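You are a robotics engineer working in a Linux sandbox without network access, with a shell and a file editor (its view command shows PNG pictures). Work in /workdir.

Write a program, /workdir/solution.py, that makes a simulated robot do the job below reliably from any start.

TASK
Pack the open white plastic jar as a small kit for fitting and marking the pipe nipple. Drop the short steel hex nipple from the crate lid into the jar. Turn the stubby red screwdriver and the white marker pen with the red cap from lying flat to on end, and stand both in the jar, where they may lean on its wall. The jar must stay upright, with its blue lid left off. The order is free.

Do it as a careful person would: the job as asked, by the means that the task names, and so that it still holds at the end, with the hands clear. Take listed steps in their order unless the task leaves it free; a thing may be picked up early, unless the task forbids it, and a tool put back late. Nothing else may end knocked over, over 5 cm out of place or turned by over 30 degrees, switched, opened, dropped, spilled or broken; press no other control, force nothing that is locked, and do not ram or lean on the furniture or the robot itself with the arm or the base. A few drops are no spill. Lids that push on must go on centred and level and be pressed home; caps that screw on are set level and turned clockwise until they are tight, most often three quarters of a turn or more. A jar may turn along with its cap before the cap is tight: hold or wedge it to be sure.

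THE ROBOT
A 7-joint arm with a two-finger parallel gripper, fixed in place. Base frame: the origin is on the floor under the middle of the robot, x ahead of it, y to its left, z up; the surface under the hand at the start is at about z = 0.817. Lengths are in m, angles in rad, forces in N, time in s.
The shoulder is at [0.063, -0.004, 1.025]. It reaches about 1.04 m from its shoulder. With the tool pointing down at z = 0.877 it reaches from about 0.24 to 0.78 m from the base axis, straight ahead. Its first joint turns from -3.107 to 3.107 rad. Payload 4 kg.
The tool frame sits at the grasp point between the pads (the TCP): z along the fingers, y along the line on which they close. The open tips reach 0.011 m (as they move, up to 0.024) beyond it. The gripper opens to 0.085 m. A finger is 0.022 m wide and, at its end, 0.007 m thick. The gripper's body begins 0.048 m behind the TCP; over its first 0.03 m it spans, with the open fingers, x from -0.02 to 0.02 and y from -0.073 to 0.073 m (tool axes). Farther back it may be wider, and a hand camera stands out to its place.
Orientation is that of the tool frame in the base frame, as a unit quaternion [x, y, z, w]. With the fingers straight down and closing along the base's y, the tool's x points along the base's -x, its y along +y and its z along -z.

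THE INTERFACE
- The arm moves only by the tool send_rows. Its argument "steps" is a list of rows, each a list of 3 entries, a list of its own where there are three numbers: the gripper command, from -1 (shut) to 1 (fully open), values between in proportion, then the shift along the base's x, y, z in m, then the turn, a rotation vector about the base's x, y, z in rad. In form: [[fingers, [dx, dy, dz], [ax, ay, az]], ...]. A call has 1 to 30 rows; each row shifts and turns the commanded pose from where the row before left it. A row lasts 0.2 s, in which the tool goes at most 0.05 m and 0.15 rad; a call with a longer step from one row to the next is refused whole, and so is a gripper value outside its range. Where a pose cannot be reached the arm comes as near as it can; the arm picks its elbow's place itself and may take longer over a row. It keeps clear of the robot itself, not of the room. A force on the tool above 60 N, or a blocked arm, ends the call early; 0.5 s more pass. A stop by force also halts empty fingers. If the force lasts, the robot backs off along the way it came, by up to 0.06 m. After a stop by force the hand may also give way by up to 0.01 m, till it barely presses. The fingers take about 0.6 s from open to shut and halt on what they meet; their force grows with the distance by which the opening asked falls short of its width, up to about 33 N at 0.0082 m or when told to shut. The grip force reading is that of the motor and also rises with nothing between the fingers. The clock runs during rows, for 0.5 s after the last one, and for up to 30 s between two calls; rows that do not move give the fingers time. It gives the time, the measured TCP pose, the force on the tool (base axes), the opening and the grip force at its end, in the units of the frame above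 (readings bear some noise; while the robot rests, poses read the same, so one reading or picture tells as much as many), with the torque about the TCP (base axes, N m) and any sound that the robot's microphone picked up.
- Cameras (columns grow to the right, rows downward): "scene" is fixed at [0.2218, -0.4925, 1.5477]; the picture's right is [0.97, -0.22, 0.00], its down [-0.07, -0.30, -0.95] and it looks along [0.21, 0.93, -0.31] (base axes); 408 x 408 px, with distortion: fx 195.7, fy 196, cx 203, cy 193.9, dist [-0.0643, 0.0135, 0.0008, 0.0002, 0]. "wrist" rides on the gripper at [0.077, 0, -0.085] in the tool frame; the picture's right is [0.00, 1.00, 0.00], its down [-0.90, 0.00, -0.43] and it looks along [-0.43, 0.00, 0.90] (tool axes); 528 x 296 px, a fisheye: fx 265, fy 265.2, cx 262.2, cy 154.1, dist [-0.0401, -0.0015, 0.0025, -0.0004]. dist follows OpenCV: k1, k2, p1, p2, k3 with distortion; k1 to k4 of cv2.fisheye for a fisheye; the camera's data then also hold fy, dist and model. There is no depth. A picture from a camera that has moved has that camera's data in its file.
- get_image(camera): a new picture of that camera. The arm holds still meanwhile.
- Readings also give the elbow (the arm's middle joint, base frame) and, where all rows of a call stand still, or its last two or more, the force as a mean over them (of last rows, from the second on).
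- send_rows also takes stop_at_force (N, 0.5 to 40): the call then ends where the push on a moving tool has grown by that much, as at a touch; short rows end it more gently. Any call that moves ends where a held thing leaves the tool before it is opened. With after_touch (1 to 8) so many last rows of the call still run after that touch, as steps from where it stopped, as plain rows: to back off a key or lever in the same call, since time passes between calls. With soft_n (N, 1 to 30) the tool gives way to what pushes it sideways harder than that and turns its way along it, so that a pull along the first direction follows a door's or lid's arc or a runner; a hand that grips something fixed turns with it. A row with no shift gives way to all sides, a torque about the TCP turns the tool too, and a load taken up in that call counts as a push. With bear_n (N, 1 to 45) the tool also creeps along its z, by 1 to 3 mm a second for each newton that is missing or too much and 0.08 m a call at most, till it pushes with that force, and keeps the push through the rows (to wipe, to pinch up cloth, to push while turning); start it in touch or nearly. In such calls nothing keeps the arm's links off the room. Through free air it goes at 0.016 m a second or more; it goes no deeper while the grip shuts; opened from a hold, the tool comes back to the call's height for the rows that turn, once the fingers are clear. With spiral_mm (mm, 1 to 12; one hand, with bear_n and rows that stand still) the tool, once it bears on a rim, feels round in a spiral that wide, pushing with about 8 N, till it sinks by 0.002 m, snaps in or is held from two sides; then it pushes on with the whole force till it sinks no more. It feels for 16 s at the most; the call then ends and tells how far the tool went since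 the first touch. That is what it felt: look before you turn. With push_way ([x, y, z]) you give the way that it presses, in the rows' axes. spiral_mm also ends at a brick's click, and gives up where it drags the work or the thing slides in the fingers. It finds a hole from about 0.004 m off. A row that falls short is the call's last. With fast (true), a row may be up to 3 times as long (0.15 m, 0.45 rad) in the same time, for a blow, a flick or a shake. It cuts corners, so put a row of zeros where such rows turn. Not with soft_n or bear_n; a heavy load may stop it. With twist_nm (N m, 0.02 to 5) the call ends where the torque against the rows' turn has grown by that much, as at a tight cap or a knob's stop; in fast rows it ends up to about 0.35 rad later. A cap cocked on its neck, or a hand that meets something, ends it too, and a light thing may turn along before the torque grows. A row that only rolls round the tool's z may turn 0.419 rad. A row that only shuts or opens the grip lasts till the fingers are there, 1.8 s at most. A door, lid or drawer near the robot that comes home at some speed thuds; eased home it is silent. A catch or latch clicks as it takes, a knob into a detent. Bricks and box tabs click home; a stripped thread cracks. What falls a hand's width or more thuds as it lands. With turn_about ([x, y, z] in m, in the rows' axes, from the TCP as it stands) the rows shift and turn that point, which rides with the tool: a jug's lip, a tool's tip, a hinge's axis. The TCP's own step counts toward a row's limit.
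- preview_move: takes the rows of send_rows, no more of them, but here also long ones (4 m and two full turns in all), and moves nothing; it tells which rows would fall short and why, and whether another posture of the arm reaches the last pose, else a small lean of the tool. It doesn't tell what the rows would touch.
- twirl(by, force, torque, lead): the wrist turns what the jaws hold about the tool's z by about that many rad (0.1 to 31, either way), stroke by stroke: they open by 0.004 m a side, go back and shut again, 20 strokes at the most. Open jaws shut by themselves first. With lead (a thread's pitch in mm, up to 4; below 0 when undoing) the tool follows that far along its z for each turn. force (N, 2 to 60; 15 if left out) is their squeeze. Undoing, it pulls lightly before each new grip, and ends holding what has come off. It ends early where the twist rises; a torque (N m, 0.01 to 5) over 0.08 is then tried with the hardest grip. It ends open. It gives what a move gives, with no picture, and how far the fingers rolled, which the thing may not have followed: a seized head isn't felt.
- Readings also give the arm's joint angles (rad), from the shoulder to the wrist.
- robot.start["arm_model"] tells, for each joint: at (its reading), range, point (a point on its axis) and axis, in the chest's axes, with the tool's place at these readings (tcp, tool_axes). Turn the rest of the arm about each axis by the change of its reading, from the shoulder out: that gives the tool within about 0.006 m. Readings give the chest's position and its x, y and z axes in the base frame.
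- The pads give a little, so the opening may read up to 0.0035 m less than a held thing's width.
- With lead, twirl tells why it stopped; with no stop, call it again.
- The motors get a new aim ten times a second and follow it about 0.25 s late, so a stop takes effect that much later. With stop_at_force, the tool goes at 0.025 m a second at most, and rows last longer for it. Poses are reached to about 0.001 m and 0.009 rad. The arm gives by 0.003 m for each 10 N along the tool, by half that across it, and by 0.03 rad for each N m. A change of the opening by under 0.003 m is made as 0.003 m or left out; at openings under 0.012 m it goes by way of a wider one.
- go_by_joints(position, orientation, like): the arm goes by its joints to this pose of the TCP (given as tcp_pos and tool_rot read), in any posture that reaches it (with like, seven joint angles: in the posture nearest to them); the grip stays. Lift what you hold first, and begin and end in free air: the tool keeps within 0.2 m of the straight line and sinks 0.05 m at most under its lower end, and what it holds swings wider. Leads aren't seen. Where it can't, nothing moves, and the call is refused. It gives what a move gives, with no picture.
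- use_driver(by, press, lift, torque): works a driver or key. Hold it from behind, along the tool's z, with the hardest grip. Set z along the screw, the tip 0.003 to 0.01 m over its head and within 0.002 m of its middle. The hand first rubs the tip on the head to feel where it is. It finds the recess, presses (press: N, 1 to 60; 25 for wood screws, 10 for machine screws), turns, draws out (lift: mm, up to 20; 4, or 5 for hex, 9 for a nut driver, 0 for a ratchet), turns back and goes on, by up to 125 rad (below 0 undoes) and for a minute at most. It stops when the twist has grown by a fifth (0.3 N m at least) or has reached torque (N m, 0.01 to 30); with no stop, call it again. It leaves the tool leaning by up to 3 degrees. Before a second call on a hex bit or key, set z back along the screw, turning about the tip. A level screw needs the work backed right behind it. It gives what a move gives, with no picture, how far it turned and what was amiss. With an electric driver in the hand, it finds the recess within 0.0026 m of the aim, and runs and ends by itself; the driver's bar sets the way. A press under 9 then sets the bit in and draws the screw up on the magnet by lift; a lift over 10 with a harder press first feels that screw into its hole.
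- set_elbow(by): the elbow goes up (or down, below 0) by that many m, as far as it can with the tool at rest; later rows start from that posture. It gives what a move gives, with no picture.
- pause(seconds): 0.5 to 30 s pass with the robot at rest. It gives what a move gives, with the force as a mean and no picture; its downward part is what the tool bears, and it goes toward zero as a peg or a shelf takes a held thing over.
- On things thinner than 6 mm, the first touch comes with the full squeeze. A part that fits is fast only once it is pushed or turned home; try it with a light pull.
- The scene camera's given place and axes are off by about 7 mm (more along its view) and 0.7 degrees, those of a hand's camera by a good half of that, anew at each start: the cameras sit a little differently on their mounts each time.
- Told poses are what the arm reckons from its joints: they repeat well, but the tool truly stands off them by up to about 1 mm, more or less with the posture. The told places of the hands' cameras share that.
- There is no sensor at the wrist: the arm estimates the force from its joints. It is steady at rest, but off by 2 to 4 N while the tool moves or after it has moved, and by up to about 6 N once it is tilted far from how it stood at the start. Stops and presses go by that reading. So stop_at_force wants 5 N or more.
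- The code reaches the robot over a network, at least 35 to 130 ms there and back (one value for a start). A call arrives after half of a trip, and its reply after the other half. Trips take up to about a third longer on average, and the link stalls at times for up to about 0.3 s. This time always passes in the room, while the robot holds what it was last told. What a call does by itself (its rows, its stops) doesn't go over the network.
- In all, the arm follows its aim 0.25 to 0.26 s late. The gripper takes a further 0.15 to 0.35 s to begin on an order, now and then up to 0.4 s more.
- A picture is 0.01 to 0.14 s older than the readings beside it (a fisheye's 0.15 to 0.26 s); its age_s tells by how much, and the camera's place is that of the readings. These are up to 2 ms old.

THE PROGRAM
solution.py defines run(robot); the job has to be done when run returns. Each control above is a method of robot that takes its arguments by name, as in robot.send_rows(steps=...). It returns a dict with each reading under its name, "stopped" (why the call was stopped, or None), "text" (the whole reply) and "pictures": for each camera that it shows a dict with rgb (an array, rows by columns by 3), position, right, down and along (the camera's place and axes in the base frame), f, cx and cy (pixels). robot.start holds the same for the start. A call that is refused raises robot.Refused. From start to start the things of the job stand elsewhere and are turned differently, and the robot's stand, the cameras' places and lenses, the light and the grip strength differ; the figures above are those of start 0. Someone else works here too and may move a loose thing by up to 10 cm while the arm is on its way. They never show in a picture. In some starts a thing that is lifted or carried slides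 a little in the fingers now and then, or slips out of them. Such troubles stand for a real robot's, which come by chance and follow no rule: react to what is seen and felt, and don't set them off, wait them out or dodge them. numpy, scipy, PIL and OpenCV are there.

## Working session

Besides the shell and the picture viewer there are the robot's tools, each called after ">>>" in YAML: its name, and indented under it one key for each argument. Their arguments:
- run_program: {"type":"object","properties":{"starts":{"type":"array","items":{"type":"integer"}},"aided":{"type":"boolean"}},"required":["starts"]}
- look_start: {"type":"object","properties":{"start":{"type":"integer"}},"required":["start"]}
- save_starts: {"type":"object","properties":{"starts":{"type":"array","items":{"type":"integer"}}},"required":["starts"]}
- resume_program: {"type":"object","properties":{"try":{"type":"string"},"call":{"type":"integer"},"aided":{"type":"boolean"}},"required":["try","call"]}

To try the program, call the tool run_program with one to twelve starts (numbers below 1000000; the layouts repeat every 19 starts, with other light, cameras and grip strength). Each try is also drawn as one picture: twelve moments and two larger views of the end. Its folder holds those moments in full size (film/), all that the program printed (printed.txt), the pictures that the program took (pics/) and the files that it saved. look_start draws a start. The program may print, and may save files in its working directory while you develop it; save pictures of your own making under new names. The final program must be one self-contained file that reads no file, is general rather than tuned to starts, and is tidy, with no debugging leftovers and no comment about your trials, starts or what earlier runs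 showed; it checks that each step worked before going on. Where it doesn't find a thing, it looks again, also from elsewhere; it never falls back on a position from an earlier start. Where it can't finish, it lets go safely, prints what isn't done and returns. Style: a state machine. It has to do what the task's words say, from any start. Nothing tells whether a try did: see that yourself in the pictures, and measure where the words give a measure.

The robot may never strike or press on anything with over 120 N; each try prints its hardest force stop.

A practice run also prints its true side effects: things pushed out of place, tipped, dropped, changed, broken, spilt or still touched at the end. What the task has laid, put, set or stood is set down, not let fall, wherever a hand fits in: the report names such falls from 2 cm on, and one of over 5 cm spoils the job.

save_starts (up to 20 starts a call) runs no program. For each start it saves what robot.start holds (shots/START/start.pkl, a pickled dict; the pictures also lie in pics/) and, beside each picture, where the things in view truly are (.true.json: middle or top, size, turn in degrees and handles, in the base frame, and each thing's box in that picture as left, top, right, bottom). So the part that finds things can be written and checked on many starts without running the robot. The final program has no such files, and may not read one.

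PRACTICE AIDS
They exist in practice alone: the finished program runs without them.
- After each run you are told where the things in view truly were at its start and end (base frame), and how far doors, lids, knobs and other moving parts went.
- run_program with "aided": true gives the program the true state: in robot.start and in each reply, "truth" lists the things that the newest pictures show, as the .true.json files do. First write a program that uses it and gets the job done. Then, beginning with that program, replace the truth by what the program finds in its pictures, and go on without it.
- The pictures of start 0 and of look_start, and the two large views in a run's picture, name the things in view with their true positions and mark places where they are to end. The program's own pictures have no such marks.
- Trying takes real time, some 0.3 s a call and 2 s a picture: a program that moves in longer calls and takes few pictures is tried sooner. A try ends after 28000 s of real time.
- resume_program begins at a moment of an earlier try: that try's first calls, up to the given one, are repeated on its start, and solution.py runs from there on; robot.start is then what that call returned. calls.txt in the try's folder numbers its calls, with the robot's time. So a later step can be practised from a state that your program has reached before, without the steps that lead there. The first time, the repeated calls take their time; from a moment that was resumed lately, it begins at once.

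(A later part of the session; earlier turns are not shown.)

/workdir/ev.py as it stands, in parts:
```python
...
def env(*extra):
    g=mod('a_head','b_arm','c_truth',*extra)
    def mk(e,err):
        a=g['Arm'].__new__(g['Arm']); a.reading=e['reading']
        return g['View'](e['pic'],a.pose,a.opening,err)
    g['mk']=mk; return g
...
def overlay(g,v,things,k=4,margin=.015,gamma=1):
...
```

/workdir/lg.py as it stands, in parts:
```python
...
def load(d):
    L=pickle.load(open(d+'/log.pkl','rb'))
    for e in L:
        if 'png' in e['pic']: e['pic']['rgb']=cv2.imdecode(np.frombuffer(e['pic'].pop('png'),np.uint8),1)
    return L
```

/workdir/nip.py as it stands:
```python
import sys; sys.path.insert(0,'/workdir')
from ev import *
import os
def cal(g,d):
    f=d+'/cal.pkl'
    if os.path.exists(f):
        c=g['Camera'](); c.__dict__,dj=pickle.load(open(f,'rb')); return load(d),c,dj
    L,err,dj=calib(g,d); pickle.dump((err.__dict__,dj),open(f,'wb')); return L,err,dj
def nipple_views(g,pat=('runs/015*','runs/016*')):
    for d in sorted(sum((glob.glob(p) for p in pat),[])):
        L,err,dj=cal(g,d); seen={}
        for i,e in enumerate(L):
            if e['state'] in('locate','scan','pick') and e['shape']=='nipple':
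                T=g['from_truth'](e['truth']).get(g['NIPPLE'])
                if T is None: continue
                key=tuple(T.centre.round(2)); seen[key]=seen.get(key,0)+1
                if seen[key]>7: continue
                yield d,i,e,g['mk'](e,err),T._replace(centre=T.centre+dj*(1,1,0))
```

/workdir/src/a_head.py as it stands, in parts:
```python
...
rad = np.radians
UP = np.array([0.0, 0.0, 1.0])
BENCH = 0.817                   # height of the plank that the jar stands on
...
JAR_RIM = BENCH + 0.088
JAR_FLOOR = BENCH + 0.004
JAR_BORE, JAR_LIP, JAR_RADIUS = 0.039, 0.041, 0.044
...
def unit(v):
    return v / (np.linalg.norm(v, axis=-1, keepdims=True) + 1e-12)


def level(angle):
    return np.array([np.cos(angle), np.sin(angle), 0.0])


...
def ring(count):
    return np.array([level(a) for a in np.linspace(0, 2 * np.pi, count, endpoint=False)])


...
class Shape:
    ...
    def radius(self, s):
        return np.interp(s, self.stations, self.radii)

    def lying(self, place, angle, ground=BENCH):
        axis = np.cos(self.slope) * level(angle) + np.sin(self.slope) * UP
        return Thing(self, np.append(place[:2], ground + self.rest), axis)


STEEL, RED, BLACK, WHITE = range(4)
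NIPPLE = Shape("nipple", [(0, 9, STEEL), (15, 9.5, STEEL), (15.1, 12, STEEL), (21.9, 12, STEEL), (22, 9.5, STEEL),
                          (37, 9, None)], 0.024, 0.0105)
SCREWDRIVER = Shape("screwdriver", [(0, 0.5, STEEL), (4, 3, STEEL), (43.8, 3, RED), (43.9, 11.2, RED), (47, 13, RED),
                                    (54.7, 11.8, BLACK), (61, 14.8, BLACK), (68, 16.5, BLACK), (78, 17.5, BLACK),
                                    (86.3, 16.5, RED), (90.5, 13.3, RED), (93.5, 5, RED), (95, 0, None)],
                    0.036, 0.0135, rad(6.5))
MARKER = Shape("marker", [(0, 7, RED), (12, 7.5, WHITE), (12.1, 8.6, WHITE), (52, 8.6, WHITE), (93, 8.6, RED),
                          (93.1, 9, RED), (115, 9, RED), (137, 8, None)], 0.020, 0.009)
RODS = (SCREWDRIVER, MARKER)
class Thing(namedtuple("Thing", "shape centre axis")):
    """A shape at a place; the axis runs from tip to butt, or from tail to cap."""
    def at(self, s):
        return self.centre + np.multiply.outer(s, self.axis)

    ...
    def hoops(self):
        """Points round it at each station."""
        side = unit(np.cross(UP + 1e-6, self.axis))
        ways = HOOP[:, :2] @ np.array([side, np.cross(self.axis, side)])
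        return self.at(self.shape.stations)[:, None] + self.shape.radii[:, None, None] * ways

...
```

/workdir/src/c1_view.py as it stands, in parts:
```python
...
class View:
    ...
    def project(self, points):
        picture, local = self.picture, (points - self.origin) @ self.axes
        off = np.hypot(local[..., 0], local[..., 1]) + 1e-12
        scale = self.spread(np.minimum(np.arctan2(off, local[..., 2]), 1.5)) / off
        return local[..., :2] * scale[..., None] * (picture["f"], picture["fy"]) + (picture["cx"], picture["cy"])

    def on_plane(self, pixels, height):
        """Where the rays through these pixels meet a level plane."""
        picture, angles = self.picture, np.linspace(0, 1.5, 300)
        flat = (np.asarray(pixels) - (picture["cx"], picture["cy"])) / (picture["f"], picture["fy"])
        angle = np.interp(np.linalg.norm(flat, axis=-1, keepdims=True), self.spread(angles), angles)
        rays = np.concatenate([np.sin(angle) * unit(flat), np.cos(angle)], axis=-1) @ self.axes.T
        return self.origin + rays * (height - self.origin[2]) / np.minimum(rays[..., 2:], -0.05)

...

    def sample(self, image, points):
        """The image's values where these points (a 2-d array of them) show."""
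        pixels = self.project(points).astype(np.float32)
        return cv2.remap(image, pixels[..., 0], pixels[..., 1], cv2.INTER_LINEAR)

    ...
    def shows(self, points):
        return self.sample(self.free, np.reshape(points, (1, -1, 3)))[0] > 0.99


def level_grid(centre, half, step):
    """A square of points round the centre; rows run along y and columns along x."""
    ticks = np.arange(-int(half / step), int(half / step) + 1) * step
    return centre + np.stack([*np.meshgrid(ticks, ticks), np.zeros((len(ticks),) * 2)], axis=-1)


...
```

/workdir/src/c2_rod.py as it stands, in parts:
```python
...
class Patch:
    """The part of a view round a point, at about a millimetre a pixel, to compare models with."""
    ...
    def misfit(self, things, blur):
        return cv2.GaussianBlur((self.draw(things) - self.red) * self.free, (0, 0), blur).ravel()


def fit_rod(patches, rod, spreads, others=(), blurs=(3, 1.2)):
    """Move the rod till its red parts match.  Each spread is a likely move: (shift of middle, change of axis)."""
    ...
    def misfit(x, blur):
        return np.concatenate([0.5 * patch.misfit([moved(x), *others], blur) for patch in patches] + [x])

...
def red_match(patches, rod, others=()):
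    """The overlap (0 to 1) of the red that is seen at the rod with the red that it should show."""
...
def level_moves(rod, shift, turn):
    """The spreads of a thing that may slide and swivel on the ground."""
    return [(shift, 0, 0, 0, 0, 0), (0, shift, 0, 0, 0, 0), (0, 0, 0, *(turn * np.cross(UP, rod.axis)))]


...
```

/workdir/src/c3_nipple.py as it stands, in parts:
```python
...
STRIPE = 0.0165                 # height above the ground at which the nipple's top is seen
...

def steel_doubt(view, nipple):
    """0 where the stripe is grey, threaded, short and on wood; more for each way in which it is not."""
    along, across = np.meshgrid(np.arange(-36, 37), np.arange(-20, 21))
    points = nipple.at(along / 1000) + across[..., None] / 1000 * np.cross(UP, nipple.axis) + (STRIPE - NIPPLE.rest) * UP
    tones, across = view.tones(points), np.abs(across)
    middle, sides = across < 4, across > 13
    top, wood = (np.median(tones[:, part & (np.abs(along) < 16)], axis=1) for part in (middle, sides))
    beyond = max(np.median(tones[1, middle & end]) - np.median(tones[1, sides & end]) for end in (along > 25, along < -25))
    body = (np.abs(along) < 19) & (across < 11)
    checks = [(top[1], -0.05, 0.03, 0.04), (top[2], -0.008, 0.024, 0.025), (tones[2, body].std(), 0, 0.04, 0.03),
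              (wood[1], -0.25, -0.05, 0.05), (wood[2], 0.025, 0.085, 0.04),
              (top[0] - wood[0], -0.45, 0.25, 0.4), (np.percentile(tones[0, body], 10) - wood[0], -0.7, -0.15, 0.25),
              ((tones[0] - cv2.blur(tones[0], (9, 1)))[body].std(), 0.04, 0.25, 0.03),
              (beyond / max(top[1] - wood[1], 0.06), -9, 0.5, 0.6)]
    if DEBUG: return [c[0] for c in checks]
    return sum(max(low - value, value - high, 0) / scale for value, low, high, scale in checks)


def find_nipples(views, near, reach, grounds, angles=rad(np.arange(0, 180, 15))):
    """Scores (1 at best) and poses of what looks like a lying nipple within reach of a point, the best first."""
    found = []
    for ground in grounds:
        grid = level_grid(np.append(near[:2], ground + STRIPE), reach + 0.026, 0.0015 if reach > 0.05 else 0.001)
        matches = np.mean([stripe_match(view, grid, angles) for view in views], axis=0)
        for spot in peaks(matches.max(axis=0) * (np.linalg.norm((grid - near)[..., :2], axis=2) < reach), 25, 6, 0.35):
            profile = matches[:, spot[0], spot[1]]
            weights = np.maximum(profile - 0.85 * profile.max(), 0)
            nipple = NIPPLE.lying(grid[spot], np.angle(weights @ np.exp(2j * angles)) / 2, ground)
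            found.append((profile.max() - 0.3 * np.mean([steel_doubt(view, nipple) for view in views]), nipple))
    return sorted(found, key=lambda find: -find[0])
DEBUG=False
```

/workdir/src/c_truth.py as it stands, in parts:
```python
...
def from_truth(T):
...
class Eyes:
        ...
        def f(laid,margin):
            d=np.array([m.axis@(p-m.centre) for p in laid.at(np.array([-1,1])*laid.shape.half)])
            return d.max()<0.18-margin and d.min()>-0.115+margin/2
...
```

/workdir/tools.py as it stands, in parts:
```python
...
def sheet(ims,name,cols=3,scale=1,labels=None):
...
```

```bash
cd /workdir && cat > tmp/t22.py <<'EOF'
import sys; sys.path.insert(0,'.')
from tools import *
np.set_printoptions(precision=3,suppress=True,linewidth=220)
R=pickle.load(open('tmp/F.pkl','rb'))
C=dict(cool=(-.055,.01,.04),pink=(0,.024,.025),pstd=(0,.036,.03),wcool=(-.25,-.065,.03),wpink=(.03,.085,.04),light=(-.45,.25,.4),dark=(-.65,-.15,.25),black=(-.65,9,.25),rough=(.04,.2,.03),beyond=(-9,.3,.6),quad=(.04,9,.05),red=(-9,.12,.3),hexl=(0,9,.3),flank=(-.3,.08,.2))
def pen(f): return {k:max(a-f[k],f[k]-b,0)/s for k,(a,b,s) in C.items()}
S=np.array([r[0]-.3*np.mean([sum(pen(f).values()) for f in r[3]]) for r in R]); off=np.array([r[1] for r in R]); M=np.array([r[2] for r in R])
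ims=[];lab=[]
for m in(~M,M):
    T=[i for i in np.argsort(S) if m[i] and off[i]<.01]; F=[i for i in np.argsort(-S) if m[i] and off[i]>.025]
    print(len(T),np.percentile(S[T],[0,2,5,10,20,50,90]),S[F[:12]])
    for i in F[:16]+T[:16]:
        p=pen(R[i][3][0]); ims.append(R[i][4]); lab.append('%.2f %s'%(S[i],max(p,key=p.get) if max(p.values())>0 else ''))
sheet(ims,'tmp/a.png',8,2,lab)
for i in np.argsort(-S):
    if M[i] and off[i]<.025: print(R[i][5][-11:],R[i][6],'%.2f %.2f off %.1f'%(R[i][0],S[i],off[i]*1000))
EOF
python3 tmp/t22.py
```

```text
146 [-0.104  0.378  0.491  0.585  0.657  0.773  0.853] [0.643 0.556 0.543 0.507 0.504 0.495 0.477 0.468 0.467 0.462 0.458 0.454]
30 [0.146 0.311 0.46  0.551 0.601 0.767 0.864] [ 0.405  0.344  0.276  0.137  0.075  0.031  0.017  0.01  -0.009 -0.017 -0.02  -0.047]
016_start25 16 0.89 0.89 off 1.6
016_start25 58 0.89 0.89 off 1.6
016_start13 65 0.87 0.87 off 1.6
/016_start9 37 0.86 0.86 off 2.2
/016_start9 30 0.86 0.86 off 1.6
/016_start9 51 0.85 0.85 off 1.6
/016_start9 58 0.85 0.85 off 1.6
016_start25 10 0.83 0.83 off 1.6
/015_start6 9 0.81 0.81 off 1.6
/016_start9 51 0.81 0.81 off 16.5
016_start13 23 0.83 0.81 off 1.6
016_start13 10 0.81 0.81 off 2.2
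016_start13 37 0.80 0.80 off 1.6
016_start13 23 0.79 0.79 off 16.6
/015_start5 9 0.79 0.79 off 3.4
016_start11 37 0.78 0.78 off 2.2
016_start13 65 0.78 0.78 off 16.6
016_start11 9 0.79 0.77 off 1.6
/015_start8 9 0.81 0.76 off 2.2
016_start25 16 0.74 0.74 off 16.6
016_start11 23 0.75 0.73 off 2.2
016_start25 23 0.77 0.72 off 1.6
016_start25 58 0.72 0.72 off 16.8
016_start25 37 0.78 0.71 off 1.6
/016_start9 30 0.71 0.71 off 16.6
/016_start9 37 0.73 0.70 off 16.6
/016_start9 58 0.69 0.67 off 16.6
/016_start9 23 0.72 0.67 off 1.6
016_start25 23 0.70 0.67 off 16.6
016_start25 30 0.66 0.66 off 0.5
016_start13 37 0.65 0.63 off 17.6
016_start11 30 0.64 0.63 off 2.2
016_start11 37 0.63 0.63 off 17.5
016_start11 23 0.65 0.62 off 16.6
/016_start9 44 0.62 0.62 off 3.4
016_start13 30 0.63 0.60 off 2.2
016_start25 30 0.59 0.59 off 16.5
016_start11 16 0.69 0.59 off 6.9
016_start25 37 0.71 0.58 off 17.5
016_start25 51 0.60 0.56 off 3.4
016_start13 16 0.66 0.56 off 4.6
016_start25 10 0.63 0.55 off 17.6
016_start11 30 0.57 0.55 off 16.6
016_start11 9 0.57 0.54 off 17.6
/016_start9 23 0.63 0.51 off 17.2
/016_start9 9 0.76 0.50 off 2.2
016_start13 10 0.60 0.48 off 17.6
016_start13 16 0.56 0.47 off 14.8
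/015_start6 9 0.58 0.43 off 17.6
016_start13 58 0.54 0.43 off 5.6
016_start13 30 0.53 0.42 off 16.5
016_start25 51 0.64 0.41 off 18.3
016_start13 58 0.47 0.37 off 19.4
016_start25 51 0.43 0.25 off 16.8
/015_start5 9 0.51 0.19 off 17.8
/016_start9 44 0.45 0.17 off 16.6
016_start11 16 0.55 0.16 off 17.8
/016_start9 16 0.61 0.15 off 9.7
/016_start9 16 0.51 -0.01 off 17.1
016_start25 51 0.46 -0.06 off 24.6
/015_start8 9 0.41 -0.16 off 17.8
/016_start9 9 0.38 -0.31 off 17.8
/016_start9 44 0.52 -0.58 off 23.7
016_start13 58 0.48 -0.82 off 23.5
016_start25 23 0.38 -1.56 off 20.0
```

View /workdir/tmp/a.png

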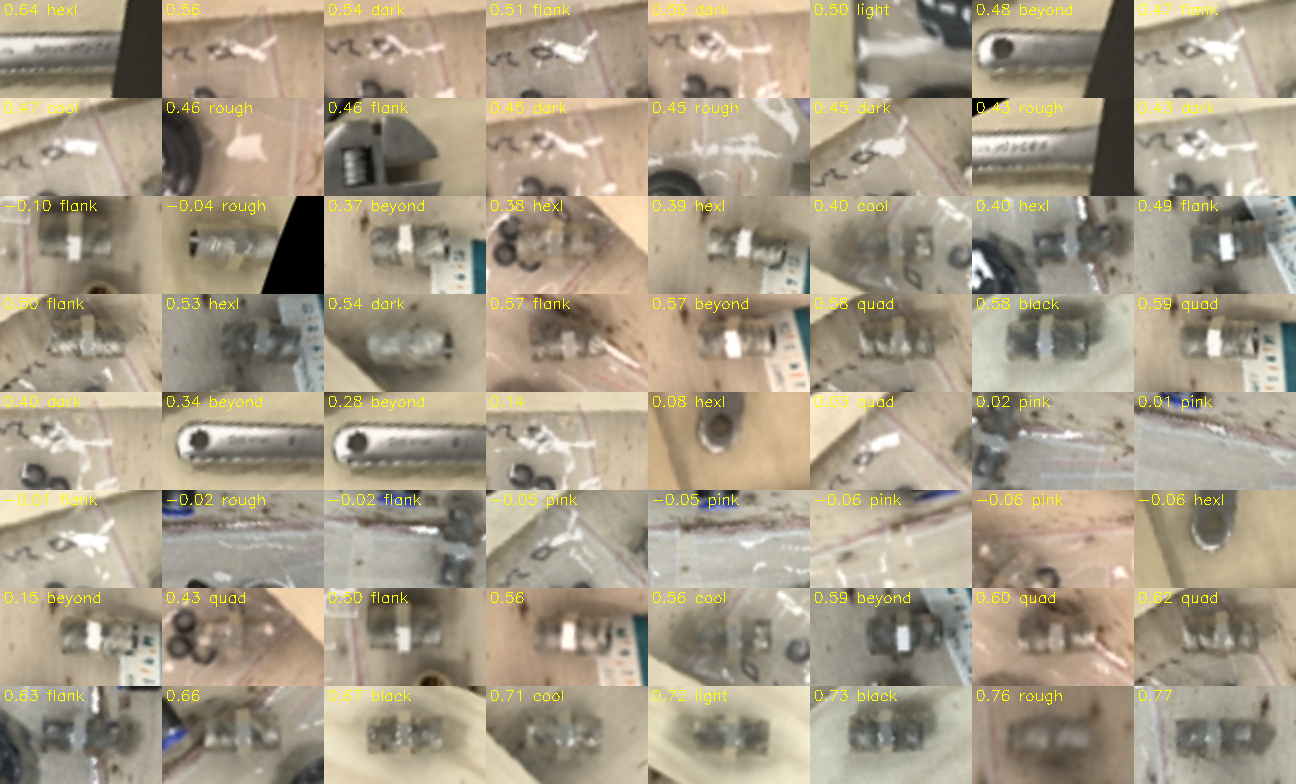

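```bash
cd /workdir && cat > tmp/t23.py <<'EOF'
import pickle,numpy as np
np.set_printoptions(precision=2,suppress=True,linewidth=220)
R=pickle.load(open('tmp/F.pkl','rb'))
C=dict(cool=(-.06,.01,.04),pink=(0,.026,.025),pstd=(0,.036,.03),wcool=(-.25,-.065,.03),wpink=(.03,.085,.04),light=(-.5,.25,.4),dark=(-.65,-.15,.25),black=(-.68,9,.25),rough=(.04,.2,.03),beyond=(-9,.3,.6),quad=(.04,9,.05),red=(-9,.12,.3),hexl=(0,9,.3),flank=(-.3,.08,.2))
P=np.array([np.mean([[max(a-f[k],f[k]-b,0)/s for k,(a,b,s) in C.items()] for f in r[3]],axis=0) for r in R]); N=np.array([r[0] for r in R]); off=np.array([r[1] for r in R]); M=np.array([r[2] for r in R])
def rep(name,drop):
    S=N-.3*P[:,[k not in drop for k in C]].sum(1); o=[]
    for m in(~M,M):
        F=np.sort(S[m&(off>.025)])[::-1]; T=S[m&(off<.01)]; o+=[F[[0,3,10,30]],np.percentile(T,[5,15,50])]
    print('%12s'%name,*o)
rep('all',[])
for k in C: rep(k,[k])
rep('x',['pstd','black','flank','wpink'])
rep('y',['pstd','black','flank','wpink','light'])
rep('z',['pstd','black','flank','wpink','light','hexl'])
EOF
python3 tmp/t23.py
```

```text
         all [0.64 0.51 0.46 0.37] [0.49 0.64 0.77] [ 0.42  0.15  0.   -0.08] [0.46 0.58 0.77]
        cool [0.64 0.52 0.46 0.38] [0.49 0.64 0.77] [ 0.42  0.15  0.05 -0.04] [0.46 0.59 0.78]
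        pink [0.64 0.53 0.49 0.42] [0.49 0.64 0.78] [0.42 0.28 0.19 0.1 ] [0.46 0.58 0.77]
        pstd [0.64 0.54 0.47 0.38] [0.49 0.64 0.77] [ 0.42  0.15  0.02 -0.07] [0.46 0.58 0.77]
       wcool [0.64 0.51 0.46 0.39] [0.49 0.64 0.77] [ 0.42  0.21  0.05 -0.06] [0.46 0.58 0.77]
       wpink [0.64 0.51 0.46 0.37] [0.49 0.64 0.77] [ 0.42  0.15  0.   -0.08] [0.46 0.58 0.77]
       light [0.64 0.53 0.46 0.37] [0.49 0.64 0.77] [ 0.42  0.15  0.   -0.08] [0.47 0.58 0.77]
        dark [0.64 0.58 0.52 0.43] [0.49 0.64 0.77] [ 0.47  0.15  0.05 -0.04] [0.48 0.58 0.77]
       black [0.64 0.51 0.46 0.38] [0.49 0.64 0.77] [ 0.42  0.28  0.07 -0.07] [0.46 0.58 0.77]
       rough [0.64 0.57 0.51 0.42] [0.51 0.64 0.78] [0.42 0.26 0.18 0.09] [0.46 0.58 0.78]
      beyond [0.65 0.57 0.5  0.39] [0.52 0.64 0.77] [0.56 0.28 0.19 0.08] [0.46 0.61 0.77]
        quad [0.64 0.54 0.47 0.42] [0.5  0.64 0.77] [0.46 0.27 0.08 0.02] [0.49 0.59 0.77]
         red [0.64 0.53 0.47 0.38] [0.49 0.64 0.77] [ 0.42  0.15  0.   -0.08] [0.46 0.58 0.77]
        hexl [0.65 0.51 0.47 0.41] [0.55 0.64 0.78] [ 0.42  0.32  0.11 -0.06] [0.49 0.59 0.77]
       flank [0.64 0.54 0.49 0.42] [0.54 0.64 0.77] [ 0.42  0.18  0.1  -0.04] [0.49 0.62 0.77]
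           x [0.64 0.55 0.5  0.42] [0.54 0.64 0.77] [0.42 0.3  0.15 0.01] [0.49 0.62 0.77]
           y [0.64 0.56 0.5  0.43] [0.56 0.64 0.77] [0.42 0.3  0.16 0.04] [0.49 0.62 0.78]
           z [0.65 0.56 0.51 0.46] [0.59 0.65 0.78] [0.42 0.34 0.24 0.11] [0.52 0.62 0.78]
```

```bash
cd /workdir && python3 - <<'EOF'
s=open('src/c3_nipple.py').read()
a=s.index('def steel_doubt'); b=s.index('def find_nipples')
s=s[:a]+'''def steel_doubt(view, nipple):
    """0 where the stripe looks like the nipple in all that is checked; more for each way in which it does not."""
    along, across = np.meshgrid(np.arange(-36, 37), np.arange(-20, 21))
    points = nipple.at(along / 1000) + across[..., None] / 1000 * np.cross(UP, nipple.axis)
    tones = view.tones(points + (STRIPE - NIPPLE.rest) * UP)
    light, cool = tones[:2]

    def typical(part):
        return np.median(tones[:, part], axis=1)

    middle, sides, body = np.abs(across) < 4, np.abs(across) > 13, (np.abs(along) < 19) & (np.abs(across) < 11)
    top, wood = typical(middle & body), typical(sides & (np.abs(along) < 16))
    flanks = [cool[body & (a * along > 3) & (b * across > 7)].mean() for a in (1, -1) for b in (1, -1)]
    ends = [(typical(middle & end), typical(sides & end)) for end in (along > 25, along < -25)]
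    goes_on = max(min((end[1] - beside[1]) / max(top[1] - wood[1], 0.06),
                      1.5 - np.linalg.norm((end - top) / (0.4, 0.08, 0.04))) for end, beside in ends)
    checks = [(top[1], -0.06, 0.01, 0.04), (top[2], 0, 0.026, 0.025),                       # grey on top
              (wood[1], -0.25, -0.065, 0.03), (top[1] - max(flanks), 0.04, 1, 0.05),        # wood all round
              (np.percentile(light[body], 10) - wood[0], -0.65, -0.15, 0.25),               # shaded, but not black
              ((light - cv2.blur(light, (9, 1)))[body].std(), 0.04, 0.2, 0.03),             # threaded
              (typical(middle & (np.abs(along) < 3))[0] - typical(body)[0], 0, 9, 0.3),     # a bright hexagon
              (goes_on, -9, 0.3, 0.6), (max(end[2] for end, _ in ends), -9, 0.12, 0.3)]     # no part of a tool
    return sum(max(low - value, value - high, 0) / scale for value, low, high, scale in checks)


'''+s[b:].replace('DEBUG=False\n','')
s+='''

def find_nipple_in_jar(views, jar, rods):
    """The outline of a nipple that best fits the edges on the jar's plain floor, and how clearly it shows."""
    grid = level_grid(np.append(jar[:2], JAR_FLOOR + NIPPLE.rest), 0.05, 0.001)
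    slopes, seen = np.zeros((*grid.shape[:2], 2)), np.zeros(grid.shape[:2])
    for view in views:
        pixels = view.project(grid)
        open_to_view = view.sample(view.free * (1 - view.cover(rods)), grid) > 0.99
        for height in (JAR_RIM, JAR_FLOOR):
            open_to_view &= np.linalg.norm(view.on_plane(pixels, height)[..., :2] - jar[:2], axis=2) < JAR_BORE - 0.003
        slopes += np.stack(np.gradient(view.tones(grid)[0])[::-1], axis=2) * open_to_view[..., None]
        seen += open_to_view
    slopes /= np.maximum(seen, 1)[..., None]
    outline = np.array([(u, side * (11.5 if u == 0 else 9.2), 0, side) for u in range(-16, 17, 4) for side in (1, -1)]
                       + [(side * 18.5, v, side, 0) for v in (-6, -2, 2, 6) for side in (1, -1)])
    middles = np.argwhere(np.linalg.norm((grid - jar)[..., :2], axis=2) < 0.027)
    best = (-np.inf, None)
    for angle in rad(np.arange(0, 180, 7.5)):
        axes = np.array([level(angle)[:2], level(angle + np.pi / 2)[:2]])
        rows, columns = np.rint(middles[:, None] + (outline[:, :2] @ axes)[:, ::-1]).astype(int).transpose(2, 0, 1)
        across = np.abs(np.sum(slopes[rows, columns] * (outline[:, 2:] @ axes), axis=2))
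        edges = np.tanh((2 * across - np.linalg.norm(slopes[rows, columns], axis=2)) / 0.08)
        scores = np.mean((edges - 0.25) * (seen[rows, columns] > 0), axis=1)
        scores[np.linalg.norm((grid[rows, columns] - jar)[..., :2], axis=2).max(axis=1) > JAR_BORE + 0.001] = -1
        if scores.max() > best[0]:
            best = scores.max(), NIPPLE.lying(grid[tuple(middles[scores.argmax()])], angle, JAR_FLOOR)
    return best
'''
open('src/c3_nipple.py','w').write(s)
s=open('src/c1_view.py').read()
s=s.replace('''    def sample(self, image, points):''','''    def cover(self, things):
        """1 for the pixels on or next to these things."""
        covered = np.zeros_like(self.free)
        for thing in things:
            pixels = self.project(thing.hoops()).astype(np.int32)
            for piece in zip(pixels, pixels[1:]):
                cv2.fillConvexPoly(covered, cv2.convexHull(np.vstack(piece)), 1)
        return cv2.dilate(covered, np.ones((7, 7)))

    def sample(self, image, points):''')
open('src/c1_view.py','w').write(s)
EOF
cat >> src/c2_rod.py <<'EOF'


def patches_of(views, thing, margin=0.015):
    return [Patch(view, thing.hoops().reshape(-1, 3), margin) for view in views]


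def likeness(view, rods):
    """For rods of one shape lying flat: how well (0 to 1) the picture shows their red and their black or white."""
    shape = rods[0].shape
    stations = np.arange(0.003 - shape.half, shape.half - 0.002, 0.003)
    colours = shape.colours[np.searchsorted(shape.stations, stations) - 1]
    points = np.array([rod.at(stations) for rod in rods])
    aside = np.array([np.cross(UP, rod.axis) for rod in rods])[:, None] * (shape.radii.max() + 0.008)
    body, left, right = (view.tones(points + side * aside) for side in (0, 1, -1))
    signs = {RED: view.sample(view.red, points), BLACK: (np.maximum(left[0], right[0]) - body[0] - 0.25) / 0.2,
             WHITE: np.minimum((body[1] - np.minimum(left[1], right[1]) - 0.02) / 0.04,
                               (body[0] - np.minimum(left[0], right[0]) + 0.4) / 0.2) - np.abs(body[2]) / 0.1 + 0.3}
    free = view.sample(view.free, points)
    stretches = np.split(np.arange(len(stations)), np.flatnonzero(np.diff(colours)) + 1)
    return np.mean([np.mean((free * np.clip(signs[colours[part[0]]], 0, 1) + 0.5 * (1 - free))[:, part], axis=1)
                    for part in stretches if colours[part[0]] != STEEL], axis=0)


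def find_rods(view, shape):
    """Matches (0 to 1) and poses of the lying rods of this shape that the picture's red spots suggest, the best first."""
    count, _, stats, middles = cv2.connectedComponentsWithStats((view.red * view.free > 0.5).astype(np.uint8))
    anchor = 0.002 if shape is SCREWDRIVER else 0.046       # station of its largest red part
    found = []
    for area, spot in zip(stats[1:, cv2.CC_STAT_AREA], view.on_plane(middles[1:], BENCH + shape.rest)):
        distance = np.linalg.norm(spot - view.origin)
        if distance > 0.55 or not 1e-4 < area * (distance / view.picture["f"]) ** 2 < 2e-3:
            continue
        rods = [shape.lying(spot - anchor * level(angle), angle) for angle in rad(np.arange(0, 360, 4))]
        likes = likeness(view, rods)
        if likes.max() > 0.55:
            rod = rods[np.argmax(sum(np.roll(likes, k) for k in range(-3, 4)))]
            patches = patches_of([view], rod, 0.025)
            rod = fit_rod(patches, rod, level_moves(rod, 0.01, 0.3))[0]
            found.append((min(red_match(patches, rod), likeness(view, [rod])[0]), rod))
    return sorted(found, key=lambda find: -find[0])


def find_rod_in_jar(patches, shape, jar, others):
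    """The pose, standing or leaning on the jar's floor, in which the rod best explains the red that is seen."""
    def on_floor(foot, top, end):
        reach = min(np.linalg.norm(top - foot), 1.75 * shape.half)
        way = unit(reach * unit(top - foot) + np.sqrt(4 * shape.half ** 2 - reach ** 2) * UP)
        return Thing(shape, np.append(jar[:2], JAR_FLOOR) + foot + shape.half * way, end * way)

    def cost(choice):
        return np.sum(patches[len(patches) // 2].misfit([on_floor(*choice), *others], 2) ** 2)

    feet = np.vstack([np.zeros(3), 0.017 * ring(6), 0.033 * ring(12)])
    tops = np.vstack([np.zeros(3), 0.012 * ring(8), 0.024 * ring(16)])
    if shape is MARKER:
        tops = np.vstack([tops, 0.036 * ring(20), 0.05 * ring(24), 0.064 * ring(28)])
    choices = sorted(((share * 0.03 * unit(top), top, end) for top in tops for share in (-1, 0, 0.7)
                      for end in ((1, -1) if shape is MARKER else (1,))), key=cost)[:5]
    fits = []
    for choice in [min(((foot, top, end) for foot in feet), key=cost) for _, top, end in choices]:
        rod = on_floor(*choice)
        way = choice[2] * rod.axis
        moves = [(*(0.002 * UP), 0, 0, 0)] + [(*move, 0, 0, 0) for move in 0.015 * ring(4)[:2]]
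        moves += [(*(shape.half * move), *(choice[2] * move)) for move in 0.3 * np.cross(way, ring(4)[:2])]
        fits.append(fit_rod(patches, rod, moves, others))
    return min(fits, key=lambda fit: fit[1])[0]
EOF
cat > tmp/t24.py <<'EOF'
import sys; sys.path.insert(0,'.')
from nip import *
g=env('c1_view','c2_rod','c3_nipple'); globals().update(g)
np.set_printoptions(precision=2,suppress=True,linewidth=200)
ims=[];lab=[];R=[]
for d in sorted(glob.glob('runs/015*')+glob.glob('runs/016*')):
    L,err,dj=cal(g,d)
    for i,e in enumerate(L):
        if e['held'] or (d[5:8]=='016' and i>25): continue
        v=mk(e,err); T=from_truth(e['truth'])
        for sh in RODS:
            t0=time.process_time(); F=find_rods(v,sh); t0=time.process_time()-t0
            t=T.get(sh); got=False
            for s,r in F:
                off=np.linalg.norm(r.centre-t.centre-dj) if t else 1
                R.append((s,off<.012,t0)); got|=off<.012 and s>.6
                if off>.012 and s>.45 or off<.012 and s<.65: ims.append(overlay(g,v,[r],150)); lab.append('%.2f %s %d'%(s,'T' if off<.012 else 'F',off*1000))
            if t and not got and abs(t.axis[2])<.3 and v.shows(t.at(np.array([-1,0,1])*sh.half)).all() and np.linalg.norm(v.origin-t.centre)<.45:
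                print('missed',d,i,sh.name,np.linalg.norm(v.origin-t.centre).round(2)); ims.append(overlay(g,v,[t],150)); lab.append('miss')
R=np.array(R); print(np.percentile(R[R[:,1]==1,0],[0,2,10,50]),np.sort(R[R[:,1]==0,0])[::-1][:10],R[:,2].max(),R[:,2].mean())
sheet(ims[:70],'tmp/a.png',10,1,lab); print(len(ims))
EOF
time python3 tmp/t24.py
```

```text
missed runs/015_start2 3 marker 0.31
missed runs/015_start2 6 marker 0.33
missed runs/015_start2 7 marker 0.35
missed runs/015_start3 6 screwdriver 0.38
missed runs/015_start5 3 marker 0.3
missed runs/015_start5 21 screwdriver 0.18
missed runs/015_start6 2 marker 0.34
missed runs/015_start6 17 marker 0.41
missed runs/015_start6 22 marker 0.39
missed runs/015_start6 25 marker 0.39
missed runs/015_start6 36 marker 0.16
missed runs/015_start7 3 marker 0.29
missed runs/015_start8 6 screwdriver 0.43
missed runs/016_start25 2 marker 0.34
missed runs/016_start25 15 marker 0.38
missed runs/016_start25 17 marker 0.4
missed runs/016_start9 2 marker 0.37
[0.29 0.5  0.64 0.82] [0.75 0.74 0.73 0.73 0.72 0.71 0.7  0.7  0.7  0.7 ] 0.26604050200000273 0.0904557316305058
400
real	0m30.715s
user	0m51.484s
sys	0m0.208s
```

View /workdir/tmp/a.png

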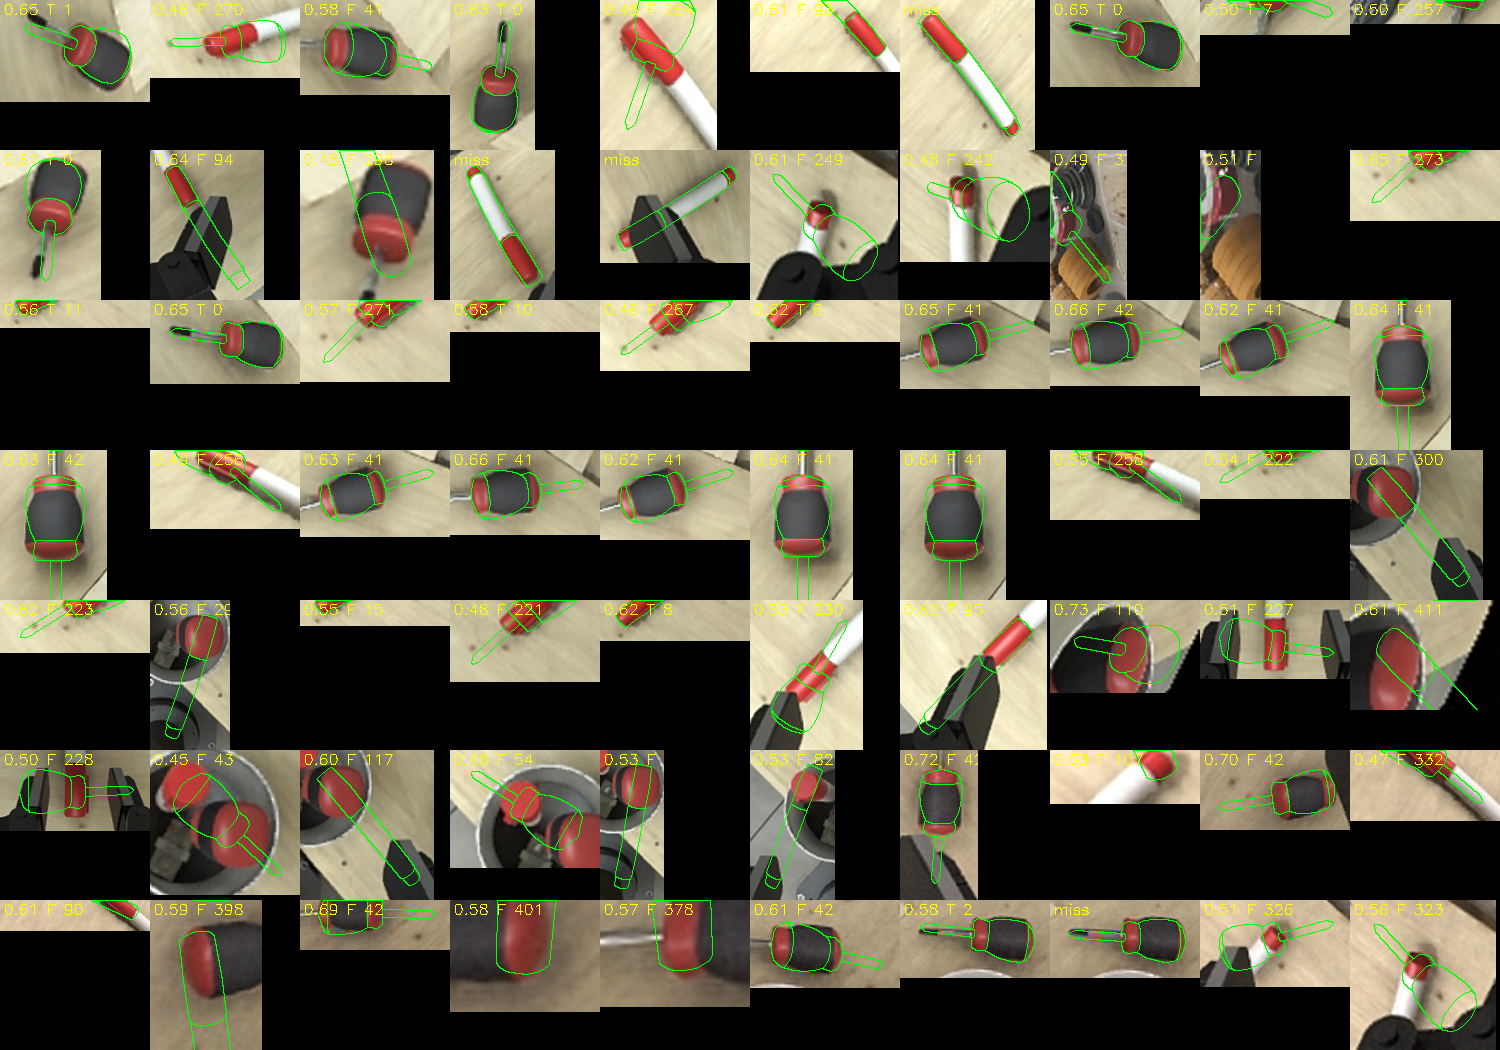

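```bash
cd /workdir && python3 - <<'EOF'
s=open('src/c2_rod.py').read()
a=s.index('def likeness'); b=s.index('def find_rods')
s=s[:a]+'''def likeness(view, rods):
    """For rods of one shape lying flat: how well (0 to 1) the picture shows the colour of each stretch."""
    shape = rods[0].shape
    stations = np.arange(0.003 - shape.half, shape.half - 0.004, 0.002)
    colours, radii = shape.colours[np.searchsorted(shape.stations, stations) - 1], shape.radius(stations)[:, None]
    points, axes = np.array([rod.at(stations) for rod in rods]), np.array([rod.axis for rod in rods])[:, None]
    aside = unit(np.cross(view.origin - points, axes))
    facing = points + radii * np.cross(axes, aside)
    body, left, right = (view.tones(at) for at in (facing, *(points + side * (radii + 0.008) * aside for side in (1, -1))))
    grey = (body[1] - np.minimum(left[1], right[1]) - 0.02) / 0.04
    signs = {RED: view.sample(view.red, facing),
             BLACK: (np.maximum(left[0], right[0]) - body[0] - 0.2) / 0.2,
             WHITE: np.minimum(grey, (body[0] - np.minimum(left[0], right[0]) + 0.4) / 0.2),
             STEEL: (body[1] - np.maximum(left[1], right[1])) / 0.04}
    free = view.sample(view.free, facing)
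    stretches = np.split(np.arange(len(stations)), np.flatnonzero(np.diff(colours)) + 1)
    return np.mean([np.mean((free * np.clip(signs[colours[part[0]]], 0, 1) + 0.3 * (1 - free))[:, part], axis=1)
                    for part in stretches], axis=0)


'''+s[b:]
s=s.replace("if likes.max() > 0.55:","if likes.max() > 0.5:").replace("np.arange(0, 360, 4))]","np.arange(0, 360, 3))]")
s=s.replace("rod = rods[np.argmax(sum(np.roll(likes, k) for k in range(-3, 4)))]","rod = rods[np.argmax(likes + np.roll(likes, 1) + np.roll(likes, -1))]")
s=s.replace("found.append((min(red_match(patches, rod), likeness(view, [rod])[0]), rod))","found.append((red_match(patches, rod) * likeness(view, [rod])[0], rod))")
open('src/c2_rod.py','w').write(s)
s=open('tmp/t24.py').read()
s=s.replace("got|=off<.012 and s>.6","got|=off<.012 and s>.45").replace("if off>.012 and s>.45 or off<.012 and s<.65:","if off>.012 and s>.45 or off<.012 and s<.55 and v.shows(t.at(np.array([-1,0,1])*sh.half)).all():")
s=s.replace("print('missed',d,i,sh.name,","print('missed',d,i,sh.name,[round(s,2) for s,_ in F],likeness(v,[t._replace(centre=t.centre+dj)]),")
open('tmp/t24.py','w').write(s)
EOF
time python3 tmp/t24.py
```

```text
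missed runs/015_start2 7 marker [] [0.68] 0.35
missed runs/015_start2 21 screwdriver [np.float32(0.41), np.float32(0.18)] [0.8] 0.19
missed runs/015_start2 25 screwdriver [np.float32(0.44), np.float32(0.03)] [0.84] 0.24
missed runs/015_start2 26 screwdriver [np.float32(0.42), np.float32(0.19)] [0.87] 0.19
missed runs/015_start6 2 marker [np.float32(0.23)] [0.65] 0.34
missed runs/015_start6 17 marker [] [0.62] 0.41
missed runs/015_start6 22 marker [] [0.65] 0.39
missed runs/015_start6 25 marker [] [0.62] 0.39
missed runs/015_start7 31 screwdriver [np.float32(0.49), np.float32(0.15)] [0.92] 0.18
missed runs/016_start25 2 marker [np.float32(0.22)] [0.64] 0.34
missed runs/016_start25 17 marker [] [0.64] 0.4
[0.14 0.38 0.54 0.8 ] [0.55 0.54 0.53 0.53 0.52 0.52 0.52 0.51 0.51 0.51] 0.19326414599999708 0.08099911126476375
61
real	0m26.882s
user	0m45.383s
sys	0m0.192s
```

View /workdir/tmp/a.png

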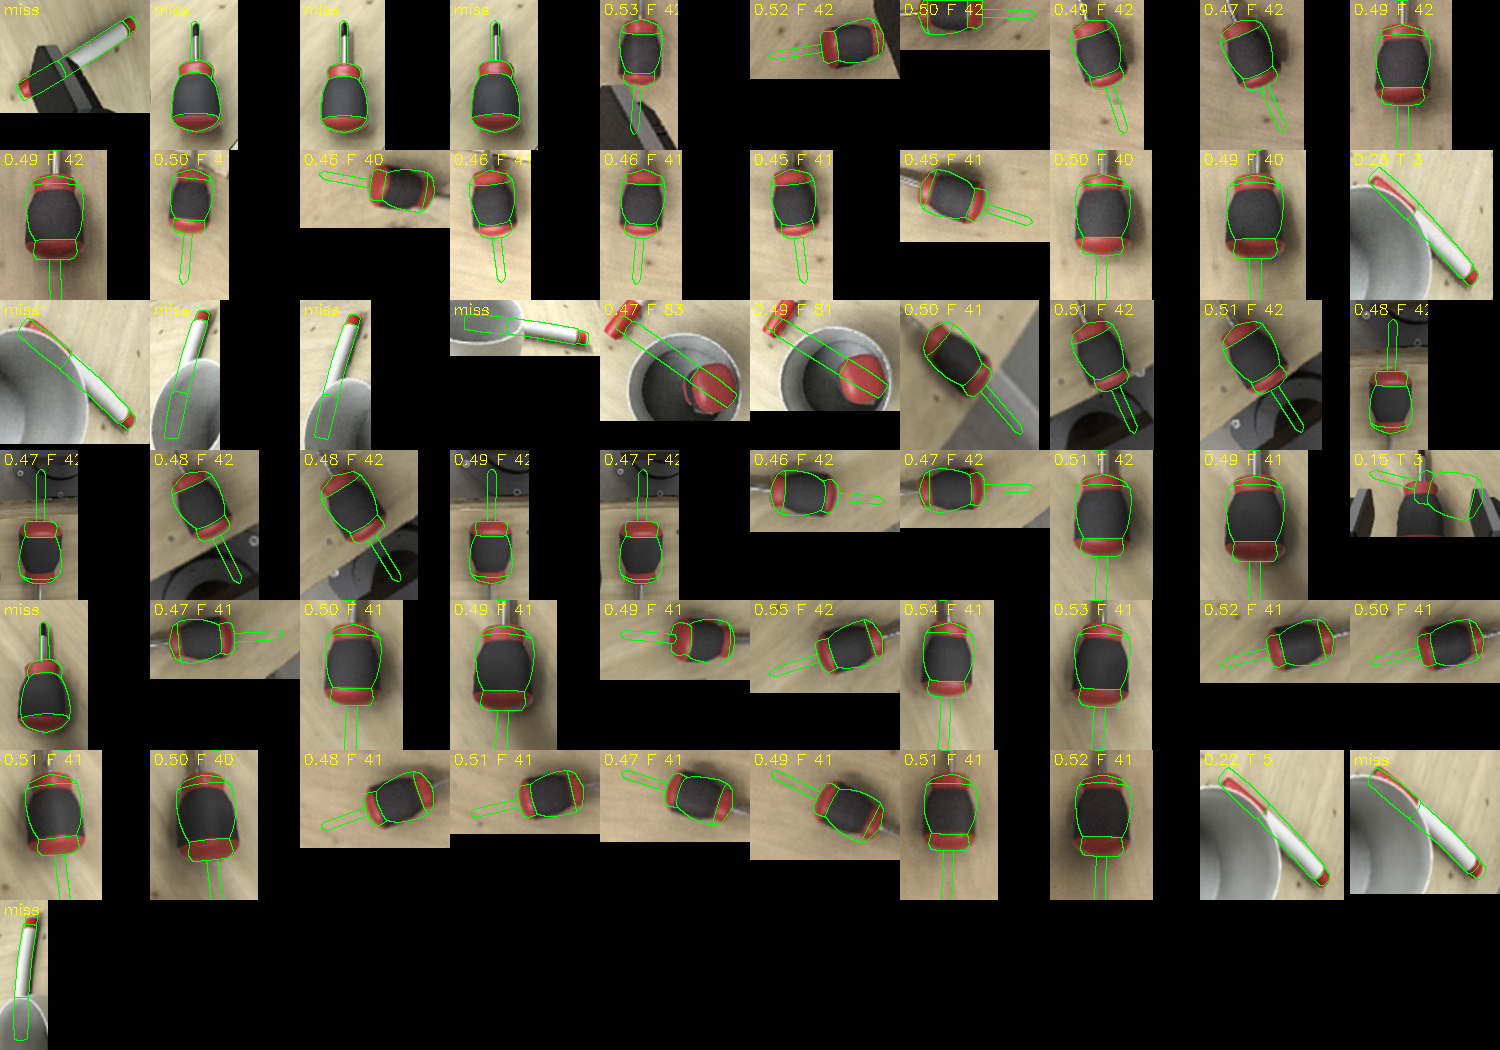

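```bash
cd /workdir && cat > tmp/t25.py <<'EOF'
import sys; sys.path.insert(0,'.')
from nip import *
g=env('c1_view','c2_rod','c3_nipple'); globals().update(g)
ims=[]
for d,i in(('runs/015_start2',21),('runs/015_start2',25),('runs/015_start7',31),('runs/015_start2',18)):
    L,err,dj=cal(g,d); e=L[i]; v=mk(e,err); T=from_truth(e['truth'])[SCREWDRIVER]; T=T._replace(centre=T.centre+dj)
    F=find_rods(v,SCREWDRIVER); print(err.white,[(s,(r.centre-T.centre).round(4)) for s,r in F])
    ims.append(overlay(g,v,[r for s,r in F],300)); ims.append(overlay(g,v,[T],300))
    p=v.project(T.at(np.array([.002,.042]))+.012*UP).astype(int); print([v.rgb[y,x] for x,y in p])
    v.rgb=np.dstack([v.red*255]*3); ims.append(overlay(g,v,[T],300))
sheet(ims,'tmp/a.png',6)
EOF
python3 tmp/t25.py
```

```text
[1.0084046  1.0237985  0.96819174] [(np.float32(0.40524468), array([ 0.0278, -0.0316, -0.0003])), (np.float32(0.1824105), array([-0.1207,  0.264 , -0.0003]))]
[array([211., 142., 143.], dtype=float32), array([125.,  50.,  44.], dtype=float32)]
[1.0084046  1.0237985  0.96819174] [(np.float32(0.43768618), array([ 0.0248, -0.0334, -0.0003])), (np.float32(0.027643986), array([-0.11  ,  0.2704, -0.0003]))]
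[array([206., 131., 132.], dtype=float32), array([148.,  58.,  52.], dtype=float32)]
[1.0261137 1.0133545 0.9609233] [(np.float32(0.49212217), array([-0.0249, -0.0337, -0.0003])), (np.float32(0.1524224), array([ 0.0032,  0.0021, -0.0003]))]
[array([172.,  79.,  78.], dtype=float32), array([93., 37., 33.], dtype=float32)]
[1.0084046  1.0237985  0.96819174] [(np.float32(0.8347941), array([ 0.0001, -0.0001, -0.0003])), (np.float32(0.14938912), array([ 0.0056,  0.2458, -0.0003])), (np.float32(0.1264948), array([-0.0944,  0.2457, -0.0003]))]
[array([171.,  81.,  78.], dtype=float32), array([130.,  54.,  48.], dtype=float32)]
```

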